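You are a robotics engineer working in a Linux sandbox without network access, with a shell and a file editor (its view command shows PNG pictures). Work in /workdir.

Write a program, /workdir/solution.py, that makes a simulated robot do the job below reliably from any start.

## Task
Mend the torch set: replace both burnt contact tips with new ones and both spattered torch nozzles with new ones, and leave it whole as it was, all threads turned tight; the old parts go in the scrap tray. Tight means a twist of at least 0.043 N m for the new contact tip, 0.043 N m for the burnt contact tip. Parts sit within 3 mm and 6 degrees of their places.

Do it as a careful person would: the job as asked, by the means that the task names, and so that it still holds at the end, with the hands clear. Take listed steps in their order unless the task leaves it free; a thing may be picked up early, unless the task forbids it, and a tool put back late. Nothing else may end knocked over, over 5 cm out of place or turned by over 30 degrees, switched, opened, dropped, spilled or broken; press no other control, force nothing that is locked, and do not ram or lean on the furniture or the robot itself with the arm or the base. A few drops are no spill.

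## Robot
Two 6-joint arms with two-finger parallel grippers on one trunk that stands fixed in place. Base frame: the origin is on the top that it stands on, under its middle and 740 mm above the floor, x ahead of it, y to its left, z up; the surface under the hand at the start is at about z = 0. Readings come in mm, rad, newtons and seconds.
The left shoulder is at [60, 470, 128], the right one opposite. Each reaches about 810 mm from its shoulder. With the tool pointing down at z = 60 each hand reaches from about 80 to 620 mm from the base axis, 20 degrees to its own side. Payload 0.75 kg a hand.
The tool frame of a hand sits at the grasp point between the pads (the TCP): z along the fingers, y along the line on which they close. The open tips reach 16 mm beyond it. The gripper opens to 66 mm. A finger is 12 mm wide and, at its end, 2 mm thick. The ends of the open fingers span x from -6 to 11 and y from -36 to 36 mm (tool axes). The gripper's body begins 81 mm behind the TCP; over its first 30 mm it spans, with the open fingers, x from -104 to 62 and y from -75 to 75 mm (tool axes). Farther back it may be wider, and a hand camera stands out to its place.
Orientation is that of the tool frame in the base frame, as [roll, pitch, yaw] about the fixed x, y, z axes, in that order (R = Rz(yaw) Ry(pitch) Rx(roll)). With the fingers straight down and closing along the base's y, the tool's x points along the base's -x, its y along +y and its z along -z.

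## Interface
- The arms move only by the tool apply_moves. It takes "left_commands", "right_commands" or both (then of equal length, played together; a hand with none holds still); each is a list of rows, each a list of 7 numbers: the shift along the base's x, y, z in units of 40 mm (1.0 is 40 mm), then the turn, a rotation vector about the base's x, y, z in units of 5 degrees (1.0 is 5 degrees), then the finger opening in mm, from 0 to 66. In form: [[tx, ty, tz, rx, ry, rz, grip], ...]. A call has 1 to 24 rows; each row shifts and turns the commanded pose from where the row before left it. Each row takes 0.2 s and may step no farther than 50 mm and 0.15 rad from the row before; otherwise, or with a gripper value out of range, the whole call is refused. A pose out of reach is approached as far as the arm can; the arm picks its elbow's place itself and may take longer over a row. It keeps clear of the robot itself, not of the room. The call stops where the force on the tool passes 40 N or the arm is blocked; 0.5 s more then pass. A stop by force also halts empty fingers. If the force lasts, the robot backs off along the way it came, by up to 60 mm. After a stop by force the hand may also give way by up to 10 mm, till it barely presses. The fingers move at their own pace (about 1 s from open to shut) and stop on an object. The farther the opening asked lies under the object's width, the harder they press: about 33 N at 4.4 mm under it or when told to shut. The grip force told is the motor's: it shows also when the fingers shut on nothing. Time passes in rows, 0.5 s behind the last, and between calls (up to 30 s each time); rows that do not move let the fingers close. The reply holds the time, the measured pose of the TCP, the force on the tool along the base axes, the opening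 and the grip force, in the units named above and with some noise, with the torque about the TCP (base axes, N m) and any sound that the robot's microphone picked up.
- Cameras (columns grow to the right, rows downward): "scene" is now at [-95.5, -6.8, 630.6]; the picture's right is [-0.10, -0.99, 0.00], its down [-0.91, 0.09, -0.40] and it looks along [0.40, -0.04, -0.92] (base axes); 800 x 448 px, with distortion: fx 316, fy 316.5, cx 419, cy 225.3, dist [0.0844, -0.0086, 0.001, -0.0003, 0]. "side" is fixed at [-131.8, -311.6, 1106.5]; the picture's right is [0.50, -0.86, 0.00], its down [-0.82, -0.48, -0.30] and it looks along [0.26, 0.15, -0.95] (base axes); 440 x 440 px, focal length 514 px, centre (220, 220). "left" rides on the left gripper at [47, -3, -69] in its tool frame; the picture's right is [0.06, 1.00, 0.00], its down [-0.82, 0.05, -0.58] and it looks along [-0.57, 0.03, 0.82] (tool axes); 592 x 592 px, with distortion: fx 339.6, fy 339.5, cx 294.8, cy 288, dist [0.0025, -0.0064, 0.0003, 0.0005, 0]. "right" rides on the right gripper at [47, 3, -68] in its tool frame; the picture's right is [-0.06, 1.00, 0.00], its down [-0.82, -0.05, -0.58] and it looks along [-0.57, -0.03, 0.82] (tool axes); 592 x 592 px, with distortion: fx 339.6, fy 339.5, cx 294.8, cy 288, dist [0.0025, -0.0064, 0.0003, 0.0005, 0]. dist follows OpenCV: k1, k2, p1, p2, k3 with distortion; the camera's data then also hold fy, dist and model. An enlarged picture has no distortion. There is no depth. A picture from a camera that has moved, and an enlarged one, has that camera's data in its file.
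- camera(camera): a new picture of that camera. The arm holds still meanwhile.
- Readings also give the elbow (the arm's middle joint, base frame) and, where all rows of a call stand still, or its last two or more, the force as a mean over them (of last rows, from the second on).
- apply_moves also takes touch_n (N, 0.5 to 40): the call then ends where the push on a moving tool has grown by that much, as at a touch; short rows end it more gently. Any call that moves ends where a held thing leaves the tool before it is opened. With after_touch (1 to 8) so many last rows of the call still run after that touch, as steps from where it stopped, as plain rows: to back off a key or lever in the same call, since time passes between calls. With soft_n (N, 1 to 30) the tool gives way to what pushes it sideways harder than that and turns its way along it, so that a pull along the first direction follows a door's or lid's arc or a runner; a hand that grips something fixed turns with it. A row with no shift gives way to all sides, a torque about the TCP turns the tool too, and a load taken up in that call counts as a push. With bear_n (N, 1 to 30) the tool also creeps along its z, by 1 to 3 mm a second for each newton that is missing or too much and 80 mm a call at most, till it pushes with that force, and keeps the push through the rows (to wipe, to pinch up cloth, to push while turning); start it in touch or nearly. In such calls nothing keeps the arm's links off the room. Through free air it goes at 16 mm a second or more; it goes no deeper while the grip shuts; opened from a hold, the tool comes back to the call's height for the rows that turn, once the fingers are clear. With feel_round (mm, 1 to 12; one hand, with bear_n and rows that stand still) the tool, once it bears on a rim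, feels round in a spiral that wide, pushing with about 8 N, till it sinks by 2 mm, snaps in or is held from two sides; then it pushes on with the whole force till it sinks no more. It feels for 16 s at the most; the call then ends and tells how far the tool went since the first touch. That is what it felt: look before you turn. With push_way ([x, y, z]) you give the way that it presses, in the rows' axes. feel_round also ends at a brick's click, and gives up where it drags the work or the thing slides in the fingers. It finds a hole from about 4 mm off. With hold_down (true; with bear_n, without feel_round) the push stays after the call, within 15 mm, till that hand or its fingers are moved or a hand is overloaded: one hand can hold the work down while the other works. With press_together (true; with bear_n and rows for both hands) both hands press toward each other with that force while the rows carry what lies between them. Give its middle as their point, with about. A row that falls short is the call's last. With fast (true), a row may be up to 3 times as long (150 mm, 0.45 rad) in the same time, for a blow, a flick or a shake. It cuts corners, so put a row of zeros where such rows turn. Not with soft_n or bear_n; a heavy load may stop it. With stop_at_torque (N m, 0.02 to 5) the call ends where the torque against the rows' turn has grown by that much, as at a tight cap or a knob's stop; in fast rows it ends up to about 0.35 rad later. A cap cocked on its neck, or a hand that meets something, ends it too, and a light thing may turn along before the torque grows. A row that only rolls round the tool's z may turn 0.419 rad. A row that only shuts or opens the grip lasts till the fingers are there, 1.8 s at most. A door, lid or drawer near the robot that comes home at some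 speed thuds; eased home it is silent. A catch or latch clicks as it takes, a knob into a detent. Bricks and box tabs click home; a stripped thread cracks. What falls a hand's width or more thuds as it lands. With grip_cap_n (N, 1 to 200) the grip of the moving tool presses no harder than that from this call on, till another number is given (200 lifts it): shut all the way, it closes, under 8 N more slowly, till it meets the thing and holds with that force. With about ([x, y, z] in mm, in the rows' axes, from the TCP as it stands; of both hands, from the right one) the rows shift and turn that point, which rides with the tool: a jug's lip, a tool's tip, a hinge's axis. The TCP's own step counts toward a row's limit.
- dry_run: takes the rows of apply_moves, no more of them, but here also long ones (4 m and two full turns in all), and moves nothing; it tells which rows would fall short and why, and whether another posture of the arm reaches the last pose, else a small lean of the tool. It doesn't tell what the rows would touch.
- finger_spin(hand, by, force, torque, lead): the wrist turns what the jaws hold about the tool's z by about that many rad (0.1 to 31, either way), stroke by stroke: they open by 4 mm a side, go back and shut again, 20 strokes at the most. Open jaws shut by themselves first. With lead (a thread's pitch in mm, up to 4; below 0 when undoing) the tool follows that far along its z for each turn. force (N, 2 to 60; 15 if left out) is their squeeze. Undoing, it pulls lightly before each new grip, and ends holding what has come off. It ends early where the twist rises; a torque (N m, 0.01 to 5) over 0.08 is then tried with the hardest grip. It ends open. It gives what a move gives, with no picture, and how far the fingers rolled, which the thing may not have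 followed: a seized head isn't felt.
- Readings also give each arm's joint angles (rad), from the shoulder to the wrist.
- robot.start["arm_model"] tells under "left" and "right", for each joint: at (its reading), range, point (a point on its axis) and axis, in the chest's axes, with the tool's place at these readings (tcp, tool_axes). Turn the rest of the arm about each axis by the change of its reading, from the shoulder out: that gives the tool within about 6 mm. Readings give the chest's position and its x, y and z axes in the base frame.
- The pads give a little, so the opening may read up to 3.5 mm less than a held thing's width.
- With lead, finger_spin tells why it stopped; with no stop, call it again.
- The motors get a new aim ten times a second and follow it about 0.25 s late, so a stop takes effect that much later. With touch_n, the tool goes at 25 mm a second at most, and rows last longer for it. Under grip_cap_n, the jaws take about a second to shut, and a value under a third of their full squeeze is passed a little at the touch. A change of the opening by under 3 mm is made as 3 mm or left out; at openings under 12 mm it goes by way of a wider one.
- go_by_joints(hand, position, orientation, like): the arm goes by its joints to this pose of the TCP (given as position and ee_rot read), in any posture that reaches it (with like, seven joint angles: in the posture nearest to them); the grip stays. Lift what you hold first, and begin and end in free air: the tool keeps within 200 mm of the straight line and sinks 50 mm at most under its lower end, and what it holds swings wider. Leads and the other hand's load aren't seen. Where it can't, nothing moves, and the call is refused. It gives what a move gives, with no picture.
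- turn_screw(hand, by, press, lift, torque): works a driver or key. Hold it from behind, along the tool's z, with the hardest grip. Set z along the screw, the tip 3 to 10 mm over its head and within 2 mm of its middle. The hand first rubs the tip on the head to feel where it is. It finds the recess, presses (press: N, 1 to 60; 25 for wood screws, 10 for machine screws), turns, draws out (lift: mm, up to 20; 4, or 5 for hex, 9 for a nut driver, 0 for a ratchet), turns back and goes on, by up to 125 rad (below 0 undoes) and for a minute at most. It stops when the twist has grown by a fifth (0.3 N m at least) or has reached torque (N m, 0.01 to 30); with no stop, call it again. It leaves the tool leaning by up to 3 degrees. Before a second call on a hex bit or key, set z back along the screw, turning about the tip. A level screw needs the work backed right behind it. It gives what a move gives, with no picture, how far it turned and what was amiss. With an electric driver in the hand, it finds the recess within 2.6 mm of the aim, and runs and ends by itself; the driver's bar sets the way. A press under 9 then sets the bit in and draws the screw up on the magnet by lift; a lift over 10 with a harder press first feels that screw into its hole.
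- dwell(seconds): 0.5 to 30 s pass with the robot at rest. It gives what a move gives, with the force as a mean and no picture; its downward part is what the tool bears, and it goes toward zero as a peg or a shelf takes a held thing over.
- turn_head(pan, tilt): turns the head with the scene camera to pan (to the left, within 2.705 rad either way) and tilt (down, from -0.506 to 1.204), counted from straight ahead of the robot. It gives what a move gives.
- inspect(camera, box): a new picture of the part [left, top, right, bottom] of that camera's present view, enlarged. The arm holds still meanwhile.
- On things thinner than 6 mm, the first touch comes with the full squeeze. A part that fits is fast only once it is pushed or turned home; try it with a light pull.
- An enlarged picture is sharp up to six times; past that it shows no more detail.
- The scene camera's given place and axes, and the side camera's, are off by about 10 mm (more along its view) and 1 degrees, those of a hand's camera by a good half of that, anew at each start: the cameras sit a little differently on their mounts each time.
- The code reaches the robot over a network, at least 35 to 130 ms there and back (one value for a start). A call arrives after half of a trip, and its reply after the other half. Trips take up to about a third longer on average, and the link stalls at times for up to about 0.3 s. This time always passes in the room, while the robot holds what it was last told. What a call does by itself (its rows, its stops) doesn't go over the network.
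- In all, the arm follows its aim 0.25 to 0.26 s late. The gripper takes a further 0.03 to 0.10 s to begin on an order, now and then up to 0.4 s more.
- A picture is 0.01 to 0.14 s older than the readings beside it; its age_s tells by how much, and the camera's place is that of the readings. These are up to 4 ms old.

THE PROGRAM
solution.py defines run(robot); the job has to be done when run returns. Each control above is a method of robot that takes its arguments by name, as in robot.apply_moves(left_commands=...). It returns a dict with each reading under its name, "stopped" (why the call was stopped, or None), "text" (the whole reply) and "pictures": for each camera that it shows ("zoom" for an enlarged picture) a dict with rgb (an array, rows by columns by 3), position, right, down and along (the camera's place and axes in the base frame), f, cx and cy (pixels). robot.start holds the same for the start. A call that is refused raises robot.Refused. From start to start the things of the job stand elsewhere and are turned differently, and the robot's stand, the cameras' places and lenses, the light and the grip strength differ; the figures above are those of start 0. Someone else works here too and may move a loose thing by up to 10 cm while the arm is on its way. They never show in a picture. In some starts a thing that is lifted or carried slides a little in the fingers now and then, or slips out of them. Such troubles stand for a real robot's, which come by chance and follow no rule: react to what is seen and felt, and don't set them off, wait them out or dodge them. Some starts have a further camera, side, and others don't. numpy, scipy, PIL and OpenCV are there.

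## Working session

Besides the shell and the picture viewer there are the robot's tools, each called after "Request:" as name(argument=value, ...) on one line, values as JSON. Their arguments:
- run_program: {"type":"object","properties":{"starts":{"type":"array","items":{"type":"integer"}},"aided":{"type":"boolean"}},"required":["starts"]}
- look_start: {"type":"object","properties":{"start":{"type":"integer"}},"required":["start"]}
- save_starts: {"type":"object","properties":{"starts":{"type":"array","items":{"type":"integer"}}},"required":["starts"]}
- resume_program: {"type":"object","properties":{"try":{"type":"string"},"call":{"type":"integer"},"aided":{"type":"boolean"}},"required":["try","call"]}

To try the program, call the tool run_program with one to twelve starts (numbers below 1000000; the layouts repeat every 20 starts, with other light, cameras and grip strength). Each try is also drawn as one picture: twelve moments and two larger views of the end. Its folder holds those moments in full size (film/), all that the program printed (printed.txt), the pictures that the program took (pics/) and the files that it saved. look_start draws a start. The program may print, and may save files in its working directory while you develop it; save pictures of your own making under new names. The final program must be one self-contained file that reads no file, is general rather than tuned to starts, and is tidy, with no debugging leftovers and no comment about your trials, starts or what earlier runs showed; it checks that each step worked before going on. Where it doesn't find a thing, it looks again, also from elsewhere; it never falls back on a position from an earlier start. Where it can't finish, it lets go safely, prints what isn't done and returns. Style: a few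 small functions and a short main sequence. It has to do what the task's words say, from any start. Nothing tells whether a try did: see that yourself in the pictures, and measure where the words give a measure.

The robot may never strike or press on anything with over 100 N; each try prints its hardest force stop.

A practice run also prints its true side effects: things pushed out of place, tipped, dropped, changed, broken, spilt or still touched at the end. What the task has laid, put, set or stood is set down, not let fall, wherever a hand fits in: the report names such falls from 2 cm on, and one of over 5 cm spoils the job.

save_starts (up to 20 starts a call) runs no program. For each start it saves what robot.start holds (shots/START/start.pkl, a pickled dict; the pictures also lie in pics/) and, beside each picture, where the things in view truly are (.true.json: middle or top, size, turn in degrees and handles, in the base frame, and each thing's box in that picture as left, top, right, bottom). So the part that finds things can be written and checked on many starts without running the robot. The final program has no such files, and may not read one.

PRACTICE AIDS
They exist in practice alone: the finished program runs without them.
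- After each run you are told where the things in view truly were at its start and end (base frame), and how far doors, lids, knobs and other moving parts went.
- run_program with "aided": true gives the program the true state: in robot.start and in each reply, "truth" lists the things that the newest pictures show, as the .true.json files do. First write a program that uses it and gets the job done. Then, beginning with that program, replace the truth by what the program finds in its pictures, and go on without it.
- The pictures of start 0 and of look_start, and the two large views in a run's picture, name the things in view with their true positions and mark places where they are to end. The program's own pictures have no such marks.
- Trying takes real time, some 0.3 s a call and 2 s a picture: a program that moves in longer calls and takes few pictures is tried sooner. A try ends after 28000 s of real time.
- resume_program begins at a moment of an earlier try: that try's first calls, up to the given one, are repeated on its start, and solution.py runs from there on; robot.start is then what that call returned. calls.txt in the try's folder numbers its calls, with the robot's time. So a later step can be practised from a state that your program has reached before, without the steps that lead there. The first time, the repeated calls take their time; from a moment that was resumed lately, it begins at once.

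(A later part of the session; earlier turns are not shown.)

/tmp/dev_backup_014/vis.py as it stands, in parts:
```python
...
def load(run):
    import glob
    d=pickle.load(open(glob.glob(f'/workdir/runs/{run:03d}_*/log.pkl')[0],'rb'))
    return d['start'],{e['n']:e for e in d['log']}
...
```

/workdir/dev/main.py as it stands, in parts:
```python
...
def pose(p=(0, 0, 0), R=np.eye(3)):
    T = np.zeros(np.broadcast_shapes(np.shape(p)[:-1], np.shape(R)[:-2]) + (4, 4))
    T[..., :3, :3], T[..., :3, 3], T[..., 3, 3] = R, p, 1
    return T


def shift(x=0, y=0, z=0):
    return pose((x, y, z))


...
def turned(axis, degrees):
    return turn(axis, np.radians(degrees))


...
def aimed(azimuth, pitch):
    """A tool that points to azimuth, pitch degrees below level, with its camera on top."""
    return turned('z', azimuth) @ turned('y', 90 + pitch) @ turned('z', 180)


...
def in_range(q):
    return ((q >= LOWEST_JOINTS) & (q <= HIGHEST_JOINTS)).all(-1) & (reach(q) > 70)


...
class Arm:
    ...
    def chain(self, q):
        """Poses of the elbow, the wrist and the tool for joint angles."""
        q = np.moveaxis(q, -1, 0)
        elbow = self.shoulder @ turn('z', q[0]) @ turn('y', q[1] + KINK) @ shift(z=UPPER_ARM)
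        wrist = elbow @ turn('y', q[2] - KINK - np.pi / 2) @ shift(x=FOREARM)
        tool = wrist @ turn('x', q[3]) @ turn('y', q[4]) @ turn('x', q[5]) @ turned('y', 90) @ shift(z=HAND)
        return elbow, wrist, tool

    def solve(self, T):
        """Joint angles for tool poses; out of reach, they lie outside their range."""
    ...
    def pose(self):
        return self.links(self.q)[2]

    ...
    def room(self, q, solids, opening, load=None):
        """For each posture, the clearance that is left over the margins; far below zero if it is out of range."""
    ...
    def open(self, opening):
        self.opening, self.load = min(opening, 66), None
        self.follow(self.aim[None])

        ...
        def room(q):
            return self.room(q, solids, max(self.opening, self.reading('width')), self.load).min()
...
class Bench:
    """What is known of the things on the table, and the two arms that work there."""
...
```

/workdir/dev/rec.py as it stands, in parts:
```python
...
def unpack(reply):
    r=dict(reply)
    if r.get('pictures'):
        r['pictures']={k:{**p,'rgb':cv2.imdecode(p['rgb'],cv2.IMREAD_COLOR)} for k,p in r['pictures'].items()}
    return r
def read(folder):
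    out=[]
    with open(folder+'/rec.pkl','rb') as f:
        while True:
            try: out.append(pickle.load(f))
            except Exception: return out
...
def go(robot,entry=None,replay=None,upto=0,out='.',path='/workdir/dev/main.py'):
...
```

View /workdir/dev/m.png

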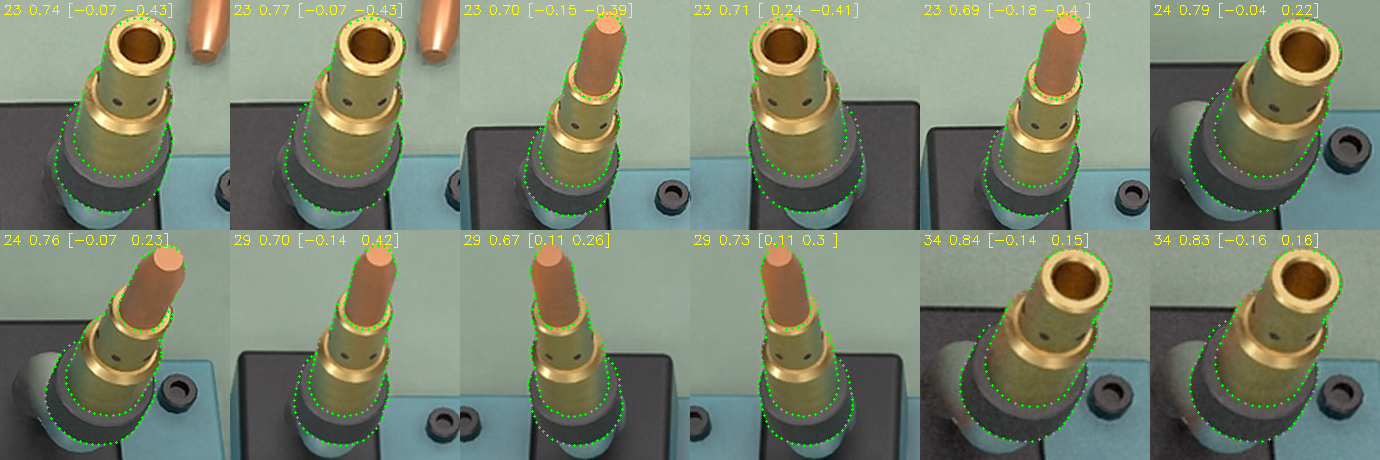

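Request:
run_program(starts=[60,61,62,63,66,67,71,72,73,75,78,79], aided=true)

```text
start 60: the program ran to its end; ended at 981 s after 617 calls; force stops 0; side effects: none; picture: runs/018_start60/film.png
truly, at the start (base frame, mm): new contact tip middle [266.0, -418.0, 5.0], turned -3.0 degrees; new torch nozzle middle [65.0, -224.0, 13.0], turned 151.0 degrees; new contact tip middle [232.0, -341.0, 5.0], turned 101.0 degrees; new torch nozzle middle [220.0, -262.0, 13.0], turned -6.0 degrees; burnt contact tip middle [147.0, 15.0, 149.0], turned -90.0 degrees; burnt contact tip middle [147.0, -135.0, 149.0], turned -90.0 degrees; spattered torch nozzle middle [147.0, 15.0, 135.0], turned -90.0 degrees; spattered torch nozzle middle [147.0, -135.0, 135.0], turned -90.0 degrees; scrap tray top [24.0, 219.0, 4.0], turned -84.0 degrees; tripod work light middle [99.0, 856.0, -40.0], turned 90.0 degrees
truly, at the end (base frame, mm): new contact tip middle [147.0, 15.0, 149.0], turned -75.0 degrees; new torch nozzle middle [147.0, 15.0, 135.0], turned -55.0 degrees; new contact tip middle [147.0, -135.0, 149.0], turned -105.0 degrees; new torch nozzle middle [147.0, -135.0, 135.0], turned -145.0 degrees; burnt contact tip middle [71.0, 220.0, 20.0], turned 8.0 degrees; burnt contact tip middle [78.0, 178.0, 20.0], turned -22.0 degrees; spattered torch nozzle middle [-14.0, 169.0, 34.0], turned -118.0 degrees; spattered torch nozzle middle [28.0, 217.0, 34.0], turned -151.0 degrees; scrap tray top [24.0, 219.0, 4.0], turned -84.0 degrees; tripod work light middle [99.0, 856.0, -40.0], turned 90.0 degrees

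start 61: the program ran to its end; ended at 1030 s after 608 calls; force stops 0; side effects: none; picture: runs/018_start61/film.png
truly, at the start (base frame, mm): new contact tip middle [133.0, -221.0, 5.0], turned 129.0 degrees; new torch nozzle middle [103.0, -16.0, 13.0], turned -114.0 degrees; new contact tip middle [21.0, -317.0, 5.0], turned -45.0 degrees; new torch nozzle middle [274.0, -13.0, 12.0], turned -23.0 degrees; burnt contact tip middle [197.0, 15.0, 149.0], turned -90.0 degrees; burnt contact tip middle [197.0, -135.0, 149.0], turned -90.0 degrees; spattered torch nozzle middle [197.0, 15.0, 135.0], turned -90.0 degrees; spattered torch nozzle middle [197.0, -135.0, 135.0], turned -90.0 degrees; scrap tray top [177.0, 222.0, 4.0], turned -88.0 degrees; tripod work light middle [149.0, 856.0, -40.0], turned 90.0 degrees; scrap tray middle [177.0, 222.0, 15.0], turned -88.0 degrees
truly, at the end (base frame, mm): new contact tip middle [197.0, -135.0, 149.0], turned -15.0 degrees; new torch nozzle middle [197.0, -135.0, 135.0], turned -78.0 degrees; new contact tip middle [197.0, 15.0, 149.0], turned -41.0 degrees; new torch nozzle middle [198.0, 15.0, 137.0], turned -88.0 degrees; burnt contact tip middle [138.0, 217.0, 20.0], turned 158.0 degrees; burnt contact tip middle [141.0, 173.0, 20.0], turned 98.0 degrees; spattered torch nozzle middle [186.0, 177.0, 34.0], turned -89.0 degrees; spattered torch nozzle middle [229.0, 222.0, 34.0], turned -28.0 degrees; scrap tray top [177.0, 222.0, 4.0], turned -88.0 degrees; tripod work light middle [149.0, 856.0, -40.0], turned 90.0 degrees; scrap tray middle [177.0, 222.0, 15.0], turned -88.0 degrees

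start 62: the program ran to its end; ended at 1003 s after 614 calls; force stops 0; side effects: none; picture: runs/018_start62/film.png
truly, at the start (base frame, mm): new contact tip middle [53.0, -249.0, 5.0], turned 101.0 degrees; new torch nozzle middle [115.0, -84.0, 13.0], turned -107.0 degrees; new contact tip middle [40.0, -73.0, 5.0], turned -140.0 degrees; new torch nozzle middle [24.0, -185.0, 13.0], turned -173.0 degrees; burnt contact tip middle [197.0, 15.0, 149.0], turned -90.0 degrees; burnt contact tip middle [197.0, -135.0, 149.0], turned -90.0 degrees; spattered torch nozzle middle [197.0, 15.0, 135.0], turned -90.0 degrees; spattered torch nozzle middle [197.0, -135.0, 135.0], turned -90.0 degrees; scrap tray top [104.0, 196.0, 4.0], turned -67.0 degrees; tripod work light middle [149.0, 856.0, -40.0], turned 90.0 degrees; torch neck leaflet middle [467.0, 9.0, 133.0], turned -81.0 degrees
truly, at the end (base frame, mm): new contact tip middle [197.0, -135.0, 149.0], turned -44.0 degrees; new torch nozzle middle [197.0, 15.0, 135.0], turned 157.0 degrees; new contact tip middle [197.0, 15.0, 149.0], turned -33.0 degrees; new torch nozzle middle [197.0, -135.0, 135.0], turned 127.0 degrees; burnt contact tip middle [172.0, 172.0, 20.0], turned 43.0 degrees; burnt contact tip middle [69.0, 179.0, 20.0], turned 71.0 degrees; spattered torch nozzle middle [86.0, 137.0, 34.0], turned -120.0 degrees; spattered torch nozzle middle [115.0, 196.0, 34.0], turned -147.0 degrees; scrap tray top [104.0, 196.0, 4.0], turned -67.0 degrees; tripod work light middle [149.0, 856.0, -40.0], turned 90.0 degrees

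start 63: the program ran to its end; ended at 97 s after 107 calls; force stops 0; side effects: none; picture: runs/018_start63/film.png
truly, at the start (base frame, mm): new contact tip middle [293.0, -127.0, 5.0], turned 169.0 degrees; new torch nozzle middle [83.0, 12.0, 13.0], turned -6.0 degrees; new contact tip middle [94.0, -122.0, 5.0], turned 21.0 degrees; new torch nozzle middle [237.0, -277.0, 13.0], turned 10.0 degrees; burnt contact tip middle [197.0, 65.0, 149.0], turned -90.0 degrees; burnt contact tip middle [197.0, -85.0, 149.0], turned -90.0 degrees; spattered torch nozzle middle [197.0, 65.0, 135.0], turned -90.0 degrees; spattered torch nozzle middle [197.0, -85.0, 135.0], turned -90.0 degrees; scrap tray top [116.0, 259.0, 4.0], turned -79.0 degrees; torch neck leaflet middle [438.0, 83.0, 133.0], turned -90.0 degrees; scrap tray middle [116.0, 259.0, 15.0], turned -79.0 degrees
truly, at the end (base frame, mm): new contact tip middle [293.0, -127.0, 5.0], turned 169.0 degrees; new torch nozzle middle [83.0, 12.0, 13.0], turned -6.0 degrees; new contact tip middle [94.0, -122.0, 5.0], turned 21.0 degrees; new torch nozzle middle [237.0, -277.0, 13.0], turned 10.0 degrees; burnt contact tip middle [197.0, 65.0, 149.0], turned -90.0 degrees; burnt contact tip middle [197.0, -85.0, 149.0], turned -90.0 degrees; spattered torch nozzle middle [197.0, 65.0, 135.0], turned -90.0 degrees; spattered torch nozzle middle [197.0, -85.0, 135.0], turned -90.0 degrees; scrap tray top [116.0, 259.0, 4.0], turned -79.0 degrees; scrap tray middle [116.0, 259.0, 15.0], turned -79.0 degrees; tripod work light middle [149.0, 906.0, -40.0], turned 90.0 degrees
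prepare: the left hand does not see the fixture
prepare: the left hand does not see the fixture
prepare: the left hand does not see the fixture
prepare: the left hand does not see the fixture
prepare: the left hand does not see the fixture
prepare: the left hand does not see the fixture
Not done: scrap the right nozzle.
Not done: scrap the left nozzle.
Not done: scrap the right contact tip.
Not done: scrap the left contact tip.
Not done: renew the right contact tip.
Not done: renew the left contact tip.
Not done: renew the right nozzle.
Not done: renew the left nozzle.

start 66: the program ran to its end; ended at 967 s after 609 calls; force stops 0; side effects: none; picture: runs/018_start66/film.png
truly, at the start (base frame, mm): new contact tip middle [173.0, -243.0, 5.0], turned 24.0 degrees; new torch nozzle middle [222.0, -142.0, 13.0], turned 9.0 degrees; new contact tip middle [3.0, -153.0, 5.0], turned 142.0 degrees; new torch nozzle middle [241.0, -54.0, 13.0], turned 178.0 degrees; burnt contact tip middle [147.0, 15.0, 149.0], turned -90.0 degrees; burnt contact tip middle [147.0, -135.0, 149.0], turned -90.0 degrees; spattered torch nozzle middle [147.0, 15.0, 135.0], turned -90.0 degrees; spattered torch nozzle middle [147.0, -135.0, 135.0], turned -90.0 degrees; scrap tray top [120.0, 234.0, 4.0], turned -80.0 degrees; torch neck leaflet middle [415.0, -98.0, 133.0], turned -81.0 degrees; tripod work light middle [99.0, 856.0, -40.0], turned 90.0 degrees
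truly, at the end (base frame, mm): new contact tip middle [147.0, 15.0, 149.0], turned -49.0 degrees; new torch nozzle middle [147.0, 15.0, 135.0], turned -62.0 degrees; new contact tip middle [147.0, -135.0, 149.0], turned -42.0 degrees; new torch nozzle middle [147.0, -135.0, 135.0], turned 167.0 degrees; burnt contact tip middle [125.0, 236.0, 20.0], turned 158.0 degrees; burnt contact tip middle [82.0, 227.0, 20.0], turned 13.0 degrees; spattered torch nozzle middle [90.0, 183.0, 34.0], turned -119.0 degrees; spattered torch nozzle middle [170.0, 242.0, 34.0], turned -120.0 degrees; scrap tray top [120.0, 234.0, 4.0], turned -80.0 degrees; tripod work light middle [99.0, 856.0, -40.0], turned 90.0 degrees; scrap tray middle [120.0, 234.0, 15.0], turned -80.0 degrees

start 67: the program ran to its end; ended at 960 s after 597 calls; force stops 0; side effects: none; picture: runs/018_start67/film.png
truly, at the start (base frame, mm): new contact tip middle [107.0, -135.0, 5.0], turned -86.0 degrees; new torch nozzle middle [40.0, -166.0, 13.0], turned 66.0 degrees; new contact tip middle [31.0, -299.0, 5.0], turned -2.0 degrees; new torch nozzle middle [32.0, -237.0, 13.0], turned -161.0 degrees; burnt contact tip middle [197.0, 65.0, 149.0], turned -90.0 degrees; burnt contact tip middle [197.0, -85.0, 149.0], turned -90.0 degrees; spattered torch nozzle middle [197.0, 65.0, 135.0], turned -90.0 degrees; spattered torch nozzle middle [197.0, -85.0, 135.0], turned -90.0 degrees; scrap tray top [141.0, 252.0, 4.0], turned -80.0 degrees; scrap tray middle [141.0, 252.0, 15.0], turned -80.0 degrees
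truly, at the end (base frame, mm): new contact tip middle [197.0, -85.0, 149.0], turned -51.0 degrees; new torch nozzle middle [197.0, -85.0, 135.0], turned -178.0 degrees; new contact tip middle [197.0, 65.0, 149.0], turned -126.0 degrees; new torch nozzle middle [197.0, 65.0, 135.0], turned 123.0 degrees; burnt contact tip middle [198.0, 213.0, 20.0], turned 44.0 degrees; burnt contact tip middle [143.0, 249.0, 20.0], turned 91.0 degrees; spattered torch nozzle middle [109.0, 198.0, 34.0], turned -124.0 degrees; spattered torch nozzle middle [187.0, 259.0, 34.0], turned -148.0 degrees; scrap tray top [141.0, 252.0, 4.0], turned -80.0 degrees; scrap tray middle [141.0, 252.0, 15.0], turned -80.0 degrees; tripod work light middle [149.0, 906.0, -40.0], turned 90.0 degrees

start 71: the program ran to its end; ended at 1190 s after 746 calls; force stops 0; side effects: none; picture: runs/018_start71/film.png
truly, at the start (base frame, mm): new contact tip middle [242.0, -313.0, 5.0], turned -175.0 degrees; new torch nozzle middle [25.0, -323.0, 13.0], turned 142.0 degrees; new contact tip middle [69.0, -115.0, 5.0], turned -13.0 degrees; new torch nozzle middle [122.0, -124.0, 13.0], turned -110.0 degrees; burnt contact tip middle [197.0, 65.0, 149.0], turned -90.0 degrees; burnt contact tip middle [197.0, -85.0, 149.0], turned -90.0 degrees; spattered torch nozzle middle [197.0, 65.0, 135.0], turned -90.0 degrees; spattered torch nozzle middle [197.0, -85.0, 135.0], turned -90.0 degrees; scrap tray top [234.0, 306.0, 4.0], turned -109.0 degrees; scrap tray middle [234.0, 306.0, 15.0], turned -109.0 degrees; torch neck leaflet middle [433.0, -60.0, 133.0], turned -105.0 degrees
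truly, at the end (base frame, mm): new contact tip middle [197.0, -85.0, 149.0], turned -173.0 degrees; new torch nozzle middle [25.0, -323.0, 13.0], turned 142.0 degrees; new contact tip middle [197.0, 65.0, 149.0], turned -75.0 degrees; new torch nozzle middle [197.0, -85.0, 135.0], turned -167.0 degrees; burnt contact tip middle [225.0, 269.0, 20.0], turned 159.0 degrees; burnt contact tip middle [268.0, 255.0, 20.0], turned 129.0 degrees; spattered torch nozzle middle [254.0, 352.0, 34.0], turned 60.0 degrees; spattered torch nozzle middle [283.0, 295.0, 34.0], turned -121.0 degrees; scrap tray top [234.0, 306.0, 4.0], turned -109.0 degrees; scrap tray middle [234.0, 306.0, 15.0], turned -109.0 degrees; tripod work light middle [149.0, 906.0, -40.0], turned 90.0 degrees
renew: the right arm stopped in row 5 (right hand): the held thing left the tool
renew: the right hand shut to 0.0 mm instead of 25.0
renew: the right hand shut to 0.0 mm instead of 25.0
renew: the right hand shut to 0.0 mm instead of 25.0
renew: the right hand shut to 0.0 mm instead of 25.0
renew: the right hand shut to 0.0 mm instead of 25.0
renew: the right hand shut to 0.0 mm instead of 25.0
Not done: renew the left nozzle.

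start 72: the program ran to its end; ended at 987 s after 626 calls; force stops 0; side effects: none; picture: runs/018_start72/film.png
truly, at the start (base frame, mm): new contact tip middle [100.0, -97.0, 5.0], turned -87.0 degrees; new torch nozzle middle [39.0, -224.0, 13.0], turned 15.0 degrees; new contact tip middle [247.0, -170.0, 5.0], turned -21.0 degrees; new torch nozzle middle [190.0, -192.0, 20.0], turned 124.0 degrees; burnt contact tip middle [197.0, 65.0, 149.0], turned -90.0 degrees; burnt contact tip middle [197.0, -85.0, 149.0], turned -90.0 degrees; spattered torch nozzle middle [197.0, 65.0, 135.0], turned -90.0 degrees; spattered torch nozzle middle [197.0, -85.0, 135.0], turned -90.0 degrees; scrap tray top [134.0, 228.0, 4.0], turned -64.0 degrees; torch neck leaflet middle [423.0, -50.0, 133.0], turned -84.0 degrees; scrap tray middle [134.0, 228.0, 15.0], turned -64.0 degrees
truly, at the end (base frame, mm): new contact tip middle [197.0, -85.0, 149.0], turned -109.0 degrees; new torch nozzle middle [197.0, -85.0, 135.0], turned -163.0 degrees; new contact tip middle [197.0, 65.0, 149.0], turned -111.0 degrees; new torch nozzle middle [197.0, 65.0, 135.0], turned -151.0 degrees; burnt contact tip middle [100.0, 210.0, 20.0], turned 132.0 degrees; burnt contact tip middle [141.0, 228.0, 20.0], turned 96.0 degrees; spattered torch nozzle middle [119.0, 170.0, 34.0], turned -121.0 degrees; spattered torch nozzle middle [181.0, 250.0, 34.0], turned -149.0 degrees; scrap tray top [134.0, 228.0, 4.0], turned -64.0 degrees; scrap tray middle [134.0, 228.0, 15.0], turned -64.0 degrees; tripod work light middle [149.0, 906.0, -40.0], turned 90.0 degrees

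start 73: the program ran to its end; ended at 1317 s after 828 calls; force stops 0; side effects: none; picture: runs/018_start73/film.png
truly, at the start (base frame, mm): new contact tip middle [32.0, -85.0, 5.0], turned -130.0 degrees; new torch nozzle middle [115.0, -2.0, 13.0], turned -163.0 degrees; new contact tip middle [104.0, -116.0, 5.0], turned 22.0 degrees; new torch nozzle middle [244.0, -253.0, 13.0], turned 81.0 degrees; burnt contact tip middle [197.0, 65.0, 149.0], turned -90.0 degrees; burnt contact tip middle [197.0, -85.0, 149.0], turned -90.0 degrees; spattered torch nozzle middle [197.0, 65.0, 135.0], turned -90.0 degrees; spattered torch nozzle middle [197.0, -85.0, 135.0], turned -90.0 degrees; scrap tray top [243.0, 282.0, 4.0], turned -117.0 degrees; torch neck leaflet middle [507.0, -42.0, 133.0], turned -91.0 degrees; scrap tray middle [243.0, 282.0, 15.0], turned -117.0 degrees
truly, at the end (base frame, mm): new contact tip middle [197.0, 65.0, 149.0], turned -53.0 degrees; new torch nozzle middle [197.0, -85.0, 135.0], turned -37.0 degrees; new contact tip middle [197.0, -85.0, 149.0], turned -55.0 degrees; new torch nozzle middle [608.0, -463.0, 13.0], turned -172.0 degrees; burnt contact tip middle [226.0, 244.0, 20.0], turned 162.0 degrees; burnt contact tip middle [265.0, 225.0, 20.0], turned 126.0 degrees; spattered torch nozzle middle [246.0, 287.0, 34.0], turned 29.0 degrees; spattered torch nozzle middle [308.0, 305.0, 34.0], turned -123.0 degrees; scrap tray top [243.0, 282.0, 4.0], turned -117.0 degrees; scrap tray middle [243.0, 282.0, 15.0], turned -117.0 degrees
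renew: the right arm stopped in row 8 (right hand): the held thing left the tool
renew: no nozzle is to be found
renew: no nozzle is to be found
renew: no nozzle is to be found
renew: no nozzle is to be found
renew: no nozzle is to be found
Not done: renew the left nozzle.

start 75: the program ran to its end; ended at 1082 s after 674 calls; force stops 0; side effects: none; picture: runs/018_start75/film.png
truly, at the start (base frame, mm): new contact tip middle [142.0, 44.0, 5.0], turned 131.0 degrees; new torch nozzle middle [225.0, -194.0, 13.0], turned 62.0 degrees; new contact tip middle [57.0, -305.0, 5.0], turned -167.0 degrees; new torch nozzle middle [248.0, -372.0, 13.0], turned -46.0 degrees; burnt contact tip middle [197.0, 65.0, 149.0], turned -90.0 degrees; burnt contact tip middle [197.0, -85.0, 149.0], turned -90.0 degrees; spattered torch nozzle middle [197.0, 65.0, 135.0], turned -90.0 degrees; spattered torch nozzle middle [197.0, -85.0, 135.0], turned -90.0 degrees; scrap tray top [109.0, 251.0, 4.0], turned -97.0 degrees; torch neck leaflet middle [374.0, -10.0, 133.0], turned -85.0 degrees; scrap tray middle [109.0, 251.0, 15.0], turned -97.0 degrees
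truly, at the end (base frame, mm): new contact tip middle [197.0, 65.0, 149.0], turned 108.0 degrees; new torch nozzle middle [197.0, -85.0, 135.0], turned -118.0 degrees; new contact tip middle [197.0, -85.0, 149.0], turned -146.0 degrees; new torch nozzle middle [197.0, 65.0, 135.0], turned -109.0 degrees; burnt contact tip middle [66.0, 254.0, 20.0], turned -20.0 degrees; burnt contact tip middle [150.0, 197.0, 20.0], turned 105.0 degrees; spattered torch nozzle middle [104.0, 203.0, 34.0], turned -1.0 degrees; spattered torch nozzle middle [154.0, 245.0, 34.0], turned -149.0 degrees; scrap tray top [109.0, 251.0, 4.0], turned -97.0 degrees; scrap tray middle [109.0, 251.0, 15.0], turned -97.0 degrees; tripod work light middle [149.0, 906.0, -40.0], turned 90.0 degrees

start 78: the program ran to its end; ended at 946 s after 594 calls; force stops 0; side effects: none; picture: runs/018_start78/film.png
truly, at the start (base frame, mm): new contact tip middle [58.0, -144.0, 5.0], turned -147.0 degrees; new torch nozzle middle [219.0, -172.0, 12.0], turned -154.0 degrees; new contact tip middle [244.0, -226.0, 5.0], turned 163.0 degrees; new torch nozzle middle [178.0, -9.0, 23.0], turned 179.0 degrees; burnt contact tip middle [197.0, 65.0, 149.0], turned -90.0 degrees; burnt contact tip middle [197.0, -85.0, 149.0], turned -90.0 degrees; spattered torch nozzle middle [197.0, 65.0, 135.0], turned -90.0 degrees; spattered torch nozzle middle [197.0, -85.0, 135.0], turned -90.0 degrees; scrap tray top [118.0, 243.0, 4.0], turned -59.0 degrees; torch neck leaflet middle [448.0, -78.0, 133.0], turned -101.0 degrees; scrap tray middle [118.0, 243.0, 15.0], turned -59.0 degrees
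truly, at the end (base frame, mm): new contact tip middle [197.0, 65.0, 149.0], turned -123.0 degrees; new torch nozzle middle [197.0, -85.0, 135.0], turned -134.0 degrees; new contact tip middle [197.0, -85.0, 149.0], turned 163.0 degrees; new torch nozzle middle [197.0, 65.0, 135.0], turned 54.0 degrees; burnt contact tip middle [82.0, 220.0, 20.0], turned 132.0 degrees; burnt contact tip middle [148.0, 207.0, 20.0], turned -23.0 degrees; spattered torch nozzle middle [108.0, 183.0, 34.0], turned -122.0 degrees; spattered torch nozzle middle [162.0, 268.0, 34.0], turned -151.0 degrees; scrap tray top [118.0, 243.0, 4.0], turned -59.0 degrees; scrap tray middle [118.0, 243.0, 15.0], turned -59.0 degrees; tripod work light middle [149.0, 906.0, -40.0], turned 90.0 degrees

start 79: the program ran to its end; ended at 1064 s after 642 calls; force stops 0; side effects: none; picture: runs/018_start79/film.png
truly, at the start (base frame, mm): new contact tip middle [206.0, -350.0, 5.0], turned 17.0 degrees; new torch nozzle middle [142.0, -58.0, 23.0], turned -50.0 degrees; new contact tip middle [165.0, -197.0, 5.0], turned -91.0 degrees; new torch nozzle middle [122.0, -170.0, 23.0], turned -2.0 degrees; burnt contact tip middle [147.0, 15.0, 149.0], turned -90.0 degrees; burnt contact tip middle [147.0, -135.0, 149.0], turned -90.0 degrees; spattered torch nozzle middle [147.0, 15.0, 135.0], turned -90.0 degrees; spattered torch nozzle middle [147.0, -135.0, 135.0], turned -90.0 degrees; scrap tray top [106.0, 256.0, 4.0], turned -79.0 degrees; scrap tray middle [106.0, 256.0, 15.0], turned -79.0 degrees; tripod work light middle [99.0, 856.0, -40.0], turned 90.0 degrees
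truly, at the end (base frame, mm): new contact tip middle [147.0, -135.0, 149.0], turned -163.0 degrees; new torch nozzle middle [147.0, 15.0, 135.0], turned 135.0 degrees; new contact tip middle [147.0, 15.0, 149.0], turned -142.0 degrees; new torch nozzle middle [147.0, -135.0, 135.0], turned 164.0 degrees; burnt contact tip middle [169.0, 220.0, 20.0], turned 38.0 degrees; burnt contact tip middle [68.0, 246.0, 20.0], turned 97.0 degrees; spattered torch nozzle middle [124.0, 212.0, 34.0], turned 32.0 degrees; spattered torch nozzle middle [160.0, 265.0, 34.0], turned 123.0 degrees; scrap tray top [106.0, 255.0, 4.0], turned -79.0 degrees; tripod work light middle [99.0, 856.0, -40.0], turned 90.0 degrees; scrap tray middle [106.0, 255.0, 15.0], turned -79.0 degrees
```

```bash
cd /workdir/runs; f(){ sed 's/  */ /g; s/dq \[[^]]*\]//' | cut -c1-135; }; grep -B3 "does not see" 018_start63/log.txt | head -12 | f; echo; n=$(grep -n "shut to 0.0" 018_start71/log.txt | head -1 | cut -d: -f1); sed -n "1,${n}p" 018_start71/log.txt | tail -14 | f; grep "survey tray" 018_start71/log.txt | tail -1 | cut -c 90-200; grep "learn right" 018_start71/log.txt | tail -1; echo; tac 018_start61/log.txt | sed '/> push_home/q' | tac | grep -v travel | tail -9 | f; grep -B2 "left the tool" 018_start73/log.txt | head -3 | f; cat ../dev/show.py | head -5
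```

```text
16 t14 glide l [205.9 72.8 250. ] miss [-0.1 -0.8 3.1] 0.5  F [0.6, -0.4, 0.5]
17 t14 fit 0.82 [ 4.7 -4.6 -6.2 0.1 0.6 0.5] at [ 4.7 -4.6 -6.2]
18 t14 fit 0.27 [ 2.9 -9.4 1.1 -0.8 -0.2 0.9] at [198.6 65.3 252. ]
18 t14 TROUBLE calibrate the left hand does not see the fixture
--
31 t24 > travel left [205.8 72.8 250. ] z [-0. 0. -1.] q [-1.2 0.2 1.2 -0. 1.7 -0.7]
34 t29 glide l [205.8 72.8 250. ] miss [0.4 0. 2.4] 0.4  F [-0.2, -1.2, -0.4]
35 t29 fit 0.26 [ 3. -9.5 0.7 -0.8 -0.2 0.8] at [198.9 66. 251.7]
35 t29 TROUBLE calibrate the left hand does not see the fixture
--
48 t38 > travel left [205.8 72.8 250. ] z [-0. 0. -1.] q [-1.2 0.2 1.2 -0. 1.7 -0.7]
51 t44 glide l [205.8 72.8 250. ] miss [-0.1 1.4 2.3] 0.2  F [0.5, -2.4, 1.8]

559 t903 > travel right [ 10.2 -314.3 65.1] z [-0. -0. -1.] q [ 1.7 -0.5 2.6 0.1 1.1 -2.3]
563 t913 glide r [ 10.2 -314.3 65.1] miss [-0.1 1.5 18. ] 0.3  F [-0.2, -0.1, 1.9]
564 t913 fit 1.00 [ 1.2 -0.2 0. -3.8 0.7 -0. ] at [ 9.8 -312.9 13. ]
564 t913 fit 0.73 [-1.2 -0.5 0.2 -8.4 1.1 -0. ] at [ 9.6 -313.1 12.7]
564 t913 > grab 
566 t916 glide r [ 7.3 -315.9 46.7] miss [ 1.9 1.5 34.9] 4.1  F [1.1, 0.3, 1.0]
567 t917 glide r [ 7.3 -315.9 46.7] miss [ 4.4 -3.7 42.3] 6.4  F [0.4, 0.5, -0.1]
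568 t918 glide r [ 7.3 -315.9 46.7] miss [ 6.2 -10. 55.2] 9.9  F [0.0, 0.1, 1.3]
569 t919 glide r [ 7.3 -315.9 46.7] miss [ 8.2 -14.4 57.2] 11.9  F [0.1, 0.6, 1.7]
570 t921 glide r [ 7.3 -315.9 46.7] miss [ 9.8 -22.1 57.2] 14.7  F [-0.3, -0.4, 1.6]
571 t923 glide r [ 7.3 -315.9 46.7] miss [ 10.8 -30.1 55.8] 17.4  F [0.4, 1.4, 2.0]
573 t927 glide r [ 7.6 -315.6 19.7] miss [ 16.8 -48.9 90. ] 26.3  F [0.6, 0.9, 3.4]
574 t929 glide r [ 24.4 -364.5 110.2] miss [ 12.5 -50.2 88.5] 26.5  F [0.1, 1.2, 0.5]
575 t930 TROUBLE shut the right hand shut to 0.0 mm instead of 25.0
 32.9   0. ] n[  11.1 -312.1   13.4][ 0.6  0.8 -0.1]
539 t873    learn right err [ -2.7   1.    2.4 -34.7 -53.4 -51.6] [-25.5   8.9   0.8] res [0.5, 0.5, 0.6, 1.3, 0.2]

597 t1011 glide l [196. 24.1 155. ] miss [ 0.2 -0.9 0.6] 0.2  F [0.7, 0.3, -0.8]
598 t1012 shut w 24.2 f 33.0 p [196.4 23.3 155.7]
602 t1021 glide l [196.7 25.5 189. ] miss [0. 0.5 0.1] 0.1  F [0.5, 0.6, -0.5]
603 t1022 glide l [196.8 26. 211. ] miss [-0.4 0.4 1.1] 0.1  F [0.0, 0.8, 0.0]
606 t1028 glide l [260. 470. 335.] miss [ 0.6 -0.3 -1.4] 0.3  F [0.6, -0.3, 1.0]
607 t1028 fit 0.93 [ 0.2 -0.4 1.1 0.8 1.3 0. ] at [196.2 23.7 138.1]
607 t1028 check left nozzle new 138.1
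607 t1028 > free_hands 
608 t1030 END real 914
570 t930 > put_on 
570 t930 > travel right [183.1 68.3 225.3] z [-0.8 0.6 -0. ] q [ 1. 0.6 1.3 1.5 1.5 -1.9]
571 t932 STOP stopped in row 8 (right hand): the held thing left the tool; the commanded pose is now the measured one
"""replay a try and draw the fits made at the given call numbers"""
import rec,sys,numpy as np,cv2,glob,os
from vis import save,tile
def show(folder,ns,size=300,path=None,pick=None,cols=4):
    ims=[]
```

```bash
cd /workdir/dev; cat > t38.py <<'E'
import rec,numpy as np,glob,re,collections
R=rec.read('/workdir/runs/018_start71')
for n in(560,561,562,563,566): print(n,R[n][0],[l[:260] for l in R[n][2]['text'].split('\n') if not re.match(r'(left_|right_|time|chest|head|truth)',l)][:3],R[n][2].get('right_joint angles'),R[n][2].get('right_position'),R[n][2].get('right_ee_rot'))
E
python t38.py; OMP_NUM_THREADS=1 python show.py /workdir/runs/018_start63 18
```

```text
560 apply_moves ["right joints allow a turn about the tool's z of: [4.887, -1.222]"] [1.339, -0.611, 0.0, 2.086, 0.059, 1.759, -1.805] [84.7, -314.9, 238.1] [3.065, 0.08, 0.007]
561 apply_moves ["right joints allow a turn about the tool's z of: [5.236, -0.698]"] [1.688, -0.679, 0.0, 2.217, 0.068, 1.7, -2.26] [30.4, -333.8, 210.6] [3.11, 0.115, 0.81]
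562 go_by_joints [] [1.691, -0.679, 0.0, 2.217, 0.068, 1.7, -2.262] [29.9, -334.1, 210.3] [3.11, 0.115, 0.813]
563 apply_moves ["right hand out of reach, approached as far as the arm can: row 6 (row 6: the arm would meet the robot's body; short by 16.0 mm and 0.0 rad)", "right joints allow a turn about the tool's z of: [0.0, -0.698]"] [1.695, -0.574, 0.0, 2.592, 0.07, 1.21, -2.278] [29.7, -332.1, 84.1] [3.117, 0.105, 0.801]
566 apply_moves ["right hand out of reach, approached as far as the arm can: row 2 (row 2: the arm would meet the robot's body; short by 12.0 mm and 0.017 rad)", "right joints allow a turn about the tool's z of: [0.0, -0.698]"] [1.695, -0.574, 0.0, 2.597, 0.075, 1.208, -2.29] [28.9, -333.7, 82.6] [3.117, 0.11, 0.811]Traceback (most recent call last):
  File "/workdir/dev/show.py", line 24, in <module>
    show(f'/workdir/runs/{sys.argv[1]}',[int(x) for x in sys.argv[2:]])
    ~~~~^^^^^^^^^^^^^^^^^^^^^^^^^^^^^^^^^^^^^^^^^^^^^^^^^^^^^^^^^^^^^^^
  File "/workdir/dev/show.py", line 21, in show
    rec.go(None,entry,folder,10**6,'/workdir/dev/tmp',path or folder+'/main_copy.py')
    ~~~~~~^^^^^^^^^^^^^^^^^^^^^^^^^^^^^^^^^^^^^^^^^^^^^^^^^^^^^^^^^^^^^^^^^^^^^^^^^^^
  File "/workdir/dev/rec.py", line 90, in go
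    m,src=load_main(path); R=Recorder(robot,replay,upto,out); instrument(m,R); t0=time.time()
          ~~~~~~~~~^^^^^^
  File "/workdir/dev/rec.py", line 88, in load_main
    src=open(path).read(); m=types.ModuleType('main'); m.__file__=path; sys.modules['main']=m; exec(compile(src,path,'exec'),m.__dict__); return m,src
        ~~~~^^^^^^
FileNotFoundError: [Errno 2] No such file or directory: '/workdir/runs//workdir/runs/018_start63/main_copy.py'
```

View /workdir/dev/m.png

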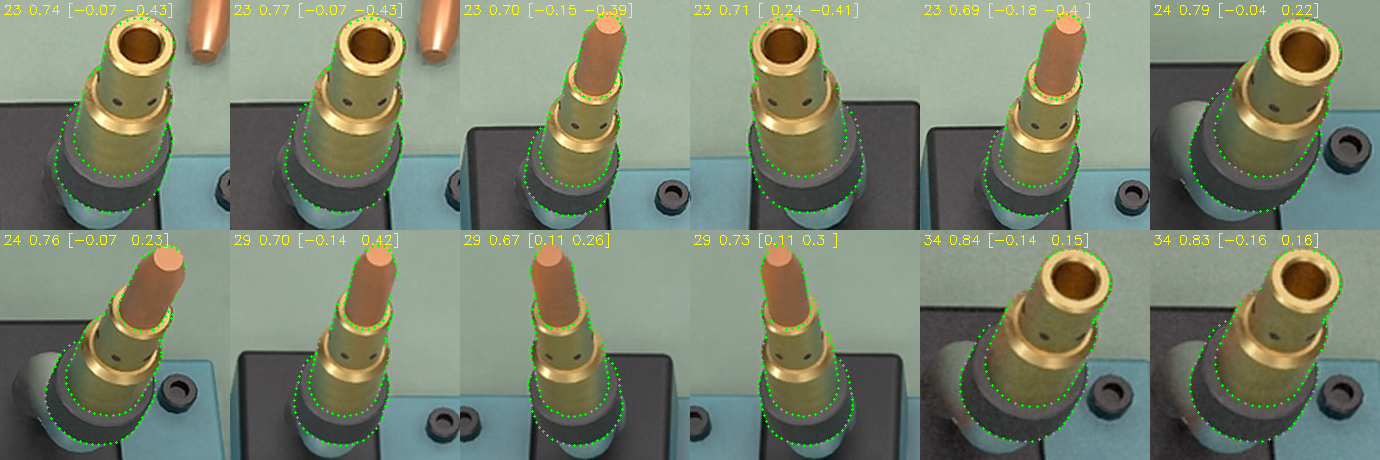

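```bash
cd /workdir/dev; OMP_NUM_THREADS=1 python show.py 018_start63 18; cat > guard.py <<'E'
import numpy as np,pickle
from scipy.spatial.transform import Rotation
def entry(m,R):
    b=m.Bench(R); rng=np.random.default_rng(1); out=[]
    for side in('right','left'):
        arm=b.arms[side]; T0=arm.chain(arm.q)[2]; n=0
        while n<(700 if side=='right' else 200):
            if n%3: a=rng.uniform(0,2.6)*arm.sign; r=rng.uniform(90,230); p=np.array([60+r*np.cos(a),-470*arm.sign+r*np.sin(a),rng.uniform(15,120)])
            else: a=rng.uniform(-2,2); r=rng.uniform(50,170); p=np.array([r*np.cos(a),r*np.sin(a),rng.uniform(15,200)])
            T=m.pose(p)@m.aimed(rng.uniform(-180,180),rng.uniform(40,90))@m.turned('z',rng.uniform(-180,180)); q=arm.solve(T)
            if not m.in_range(q) or arm.room(q,m.ROBOT_SOLIDS,40)<-12: continue
            up=arm.solve(m.shift(z=150)@T)
            if not m.in_range(up) or abs(up-q).max()>1.2: continue
            n+=1; Ts=arm.chain(np.vstack([np.linspace(arm.q,up,9),q]))[2]
            rows=np.c_[np.diff(Ts[:,:3,3],axis=0)/40,Rotation.from_matrix(Ts[1:,:3,:3]@np.linalg.inv(Ts[:-1,:3,:3])).as_rotvec(degrees=True)/5,np.full(9,40)]
            try: r=R.dry_run(**{side+'_commands':rows.tolist()})
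            except R.Refused as e: continue
            out.append((side,q,{k:v for k,v in r.items() if k not in('truth','pictures')}))
    pickle.dump(out,open('guard.pkl','wb'))
E
cat > ../solution.py <<'E'
import sys; sys.path.insert(0,'/workdir/dev')
import rec,guard
def run(robot): rec.go(robot,guard.entry)
E
```

```text
prepare: the left hand does not see the fixture
```

View /workdir/dev/m.png

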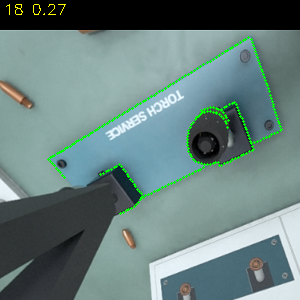

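Request:
run_program(starts=[0], aided=true)

```text
start 0: the program ran to its end; ended at 80 s after 900 calls; force stops 0; side effects: none; picture: runs/019_start0/film.png
truly, at the start (base frame, mm): new contact tip middle [266.0, -418.0, 5.0], turned -3.0 degrees; new torch nozzle middle [65.0, -224.0, 13.0], turned 151.0 degrees; new contact tip middle [232.0, -341.0, 5.0], turned 101.0 degrees; new torch nozzle middle [220.0, -262.0, 13.0], turned -6.0 degrees; burnt contact tip middle [147.0, 15.0, 149.0], turned -90.0 degrees; burnt contact tip middle [147.0, -135.0, 149.0], turned -90.0 degrees; spattered torch nozzle middle [147.0, 15.0, 135.0], turned -90.0 degrees; spattered torch nozzle middle [147.0, -135.0, 135.0], turned -90.0 degrees; scrap tray top [24.0, 219.0, 4.0], turned -84.0 degrees; tripod work light middle [99.0, 856.0, -40.0], turned 90.0 degrees
truly, at the end (base frame, mm): new contact tip middle [266.0, -418.0, 5.0], turned -3.0 degrees; new torch nozzle middle [65.0, -224.0, 13.0], turned 151.0 degrees; new contact tip middle [232.0, -341.0, 5.0], turned 101.0 degrees; new torch nozzle middle [220.0, -262.0, 13.0], turned -6.0 degrees; burnt contact tip middle [147.0, 15.0, 149.0], turned -90.0 degrees; burnt contact tip middle [147.0, -135.0, 149.0], turned -90.0 degrees; spattered torch nozzle middle [147.0, 15.0, 135.0], turned -90.0 degrees; spattered torch nozzle middle [147.0, -135.0, 135.0], turned -90.0 degrees; scrap tray top [24.0, 219.0, 4.0], turned -84.0 degrees; tripod work light middle [99.0, 856.0, -40.0], turned 90.0 degrees
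```

```bash
cd /workdir/dev; cat > ../solution.py <<'E'
import sys; sys.path.insert(0,'/workdir/dev')
import rec
def run(robot): rec.go(robot)
E
cat > t39.py <<'E'
import rec,numpy as np,glob,pickle,cv2
def stats(rgb):
    r,g,b=np.moveaxis(cv2.GaussianBlur(np.float32(rgb),(0,0),.8),2,0); light=r+g+b+30; red,blue=(r-g)/light,(b-g)/light
    old=(red<-.025)&(blue<-.02)&(light>200); mat=(red<-.012)&(blue<.008)&(red+blue<-.035)&(light>200)
    return [old.mean(),mat.mean(),np.median(red[mat]),np.median(blue[mat])]
np.set_printoptions(precision=3)
L=[]
for f in sorted(glob.glob('/workdir/runs/01[678]_*/rec.pkl')):
    with open(f,'rb') as h:
        for k in range(19):
            a,b,r=pickle.load(h)
            if k==0 or (k>15 and a=='camera'):
                for c,p in rec.unpack(r)['pictures'].items():
                    if c!='side': L.append(stats(p['rgb']))
            if '63' in f and k==18: print('63',np.array(L[-1]))
L=np.array(L); print(len(L)); print(np.percentile(L,[0,2,10,50,90,98,100],axis=0))
G=pickle.load(open('/workdir/runs/019_start0/guard.pkl','rb')); import collections,re
print(G[0][2].keys()); c=collections.Counter(re.sub(r'[-\d.]+','#',g[2]['text'])[:330] for g in G)
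for k,v in c.most_common(4): print(v,k)
E
python t39.py
```

```text
63 [ 0.067  0.337 -0.073 -0.016]
166
[[ 0.029  0.182 -0.073 -0.055]
 [ 0.052  0.213 -0.067 -0.053]
 [ 0.209  0.242 -0.056 -0.05 ]
 [ 0.295  0.323 -0.047 -0.041]
 [ 0.359  0.396 -0.036 -0.034]
 [ 0.409  0.453 -0.027 -0.022]
 [ 0.442  0.547 -0.018 -0.014]]
dict_keys(['stopped', 'text', 'every row is in reach'])
703 every row is in reach
84 right hand would fall short: row # (row #: the arm would meet the robot's body; short by # mm and # rad; no clear posture reaches the last pose from here)
61 right hand would fall short: row # (row #: the arm would meet the robot's body; short by # mm and # rad; no clear posture reaches the last pose from here; it does with the tool turned by [#, #, #] rad about the base axes)
25 left hand would fall short: row # (row #: the arm would meet the robot's body; short by # mm and # rad; no clear posture reaches the last pose from here)
```

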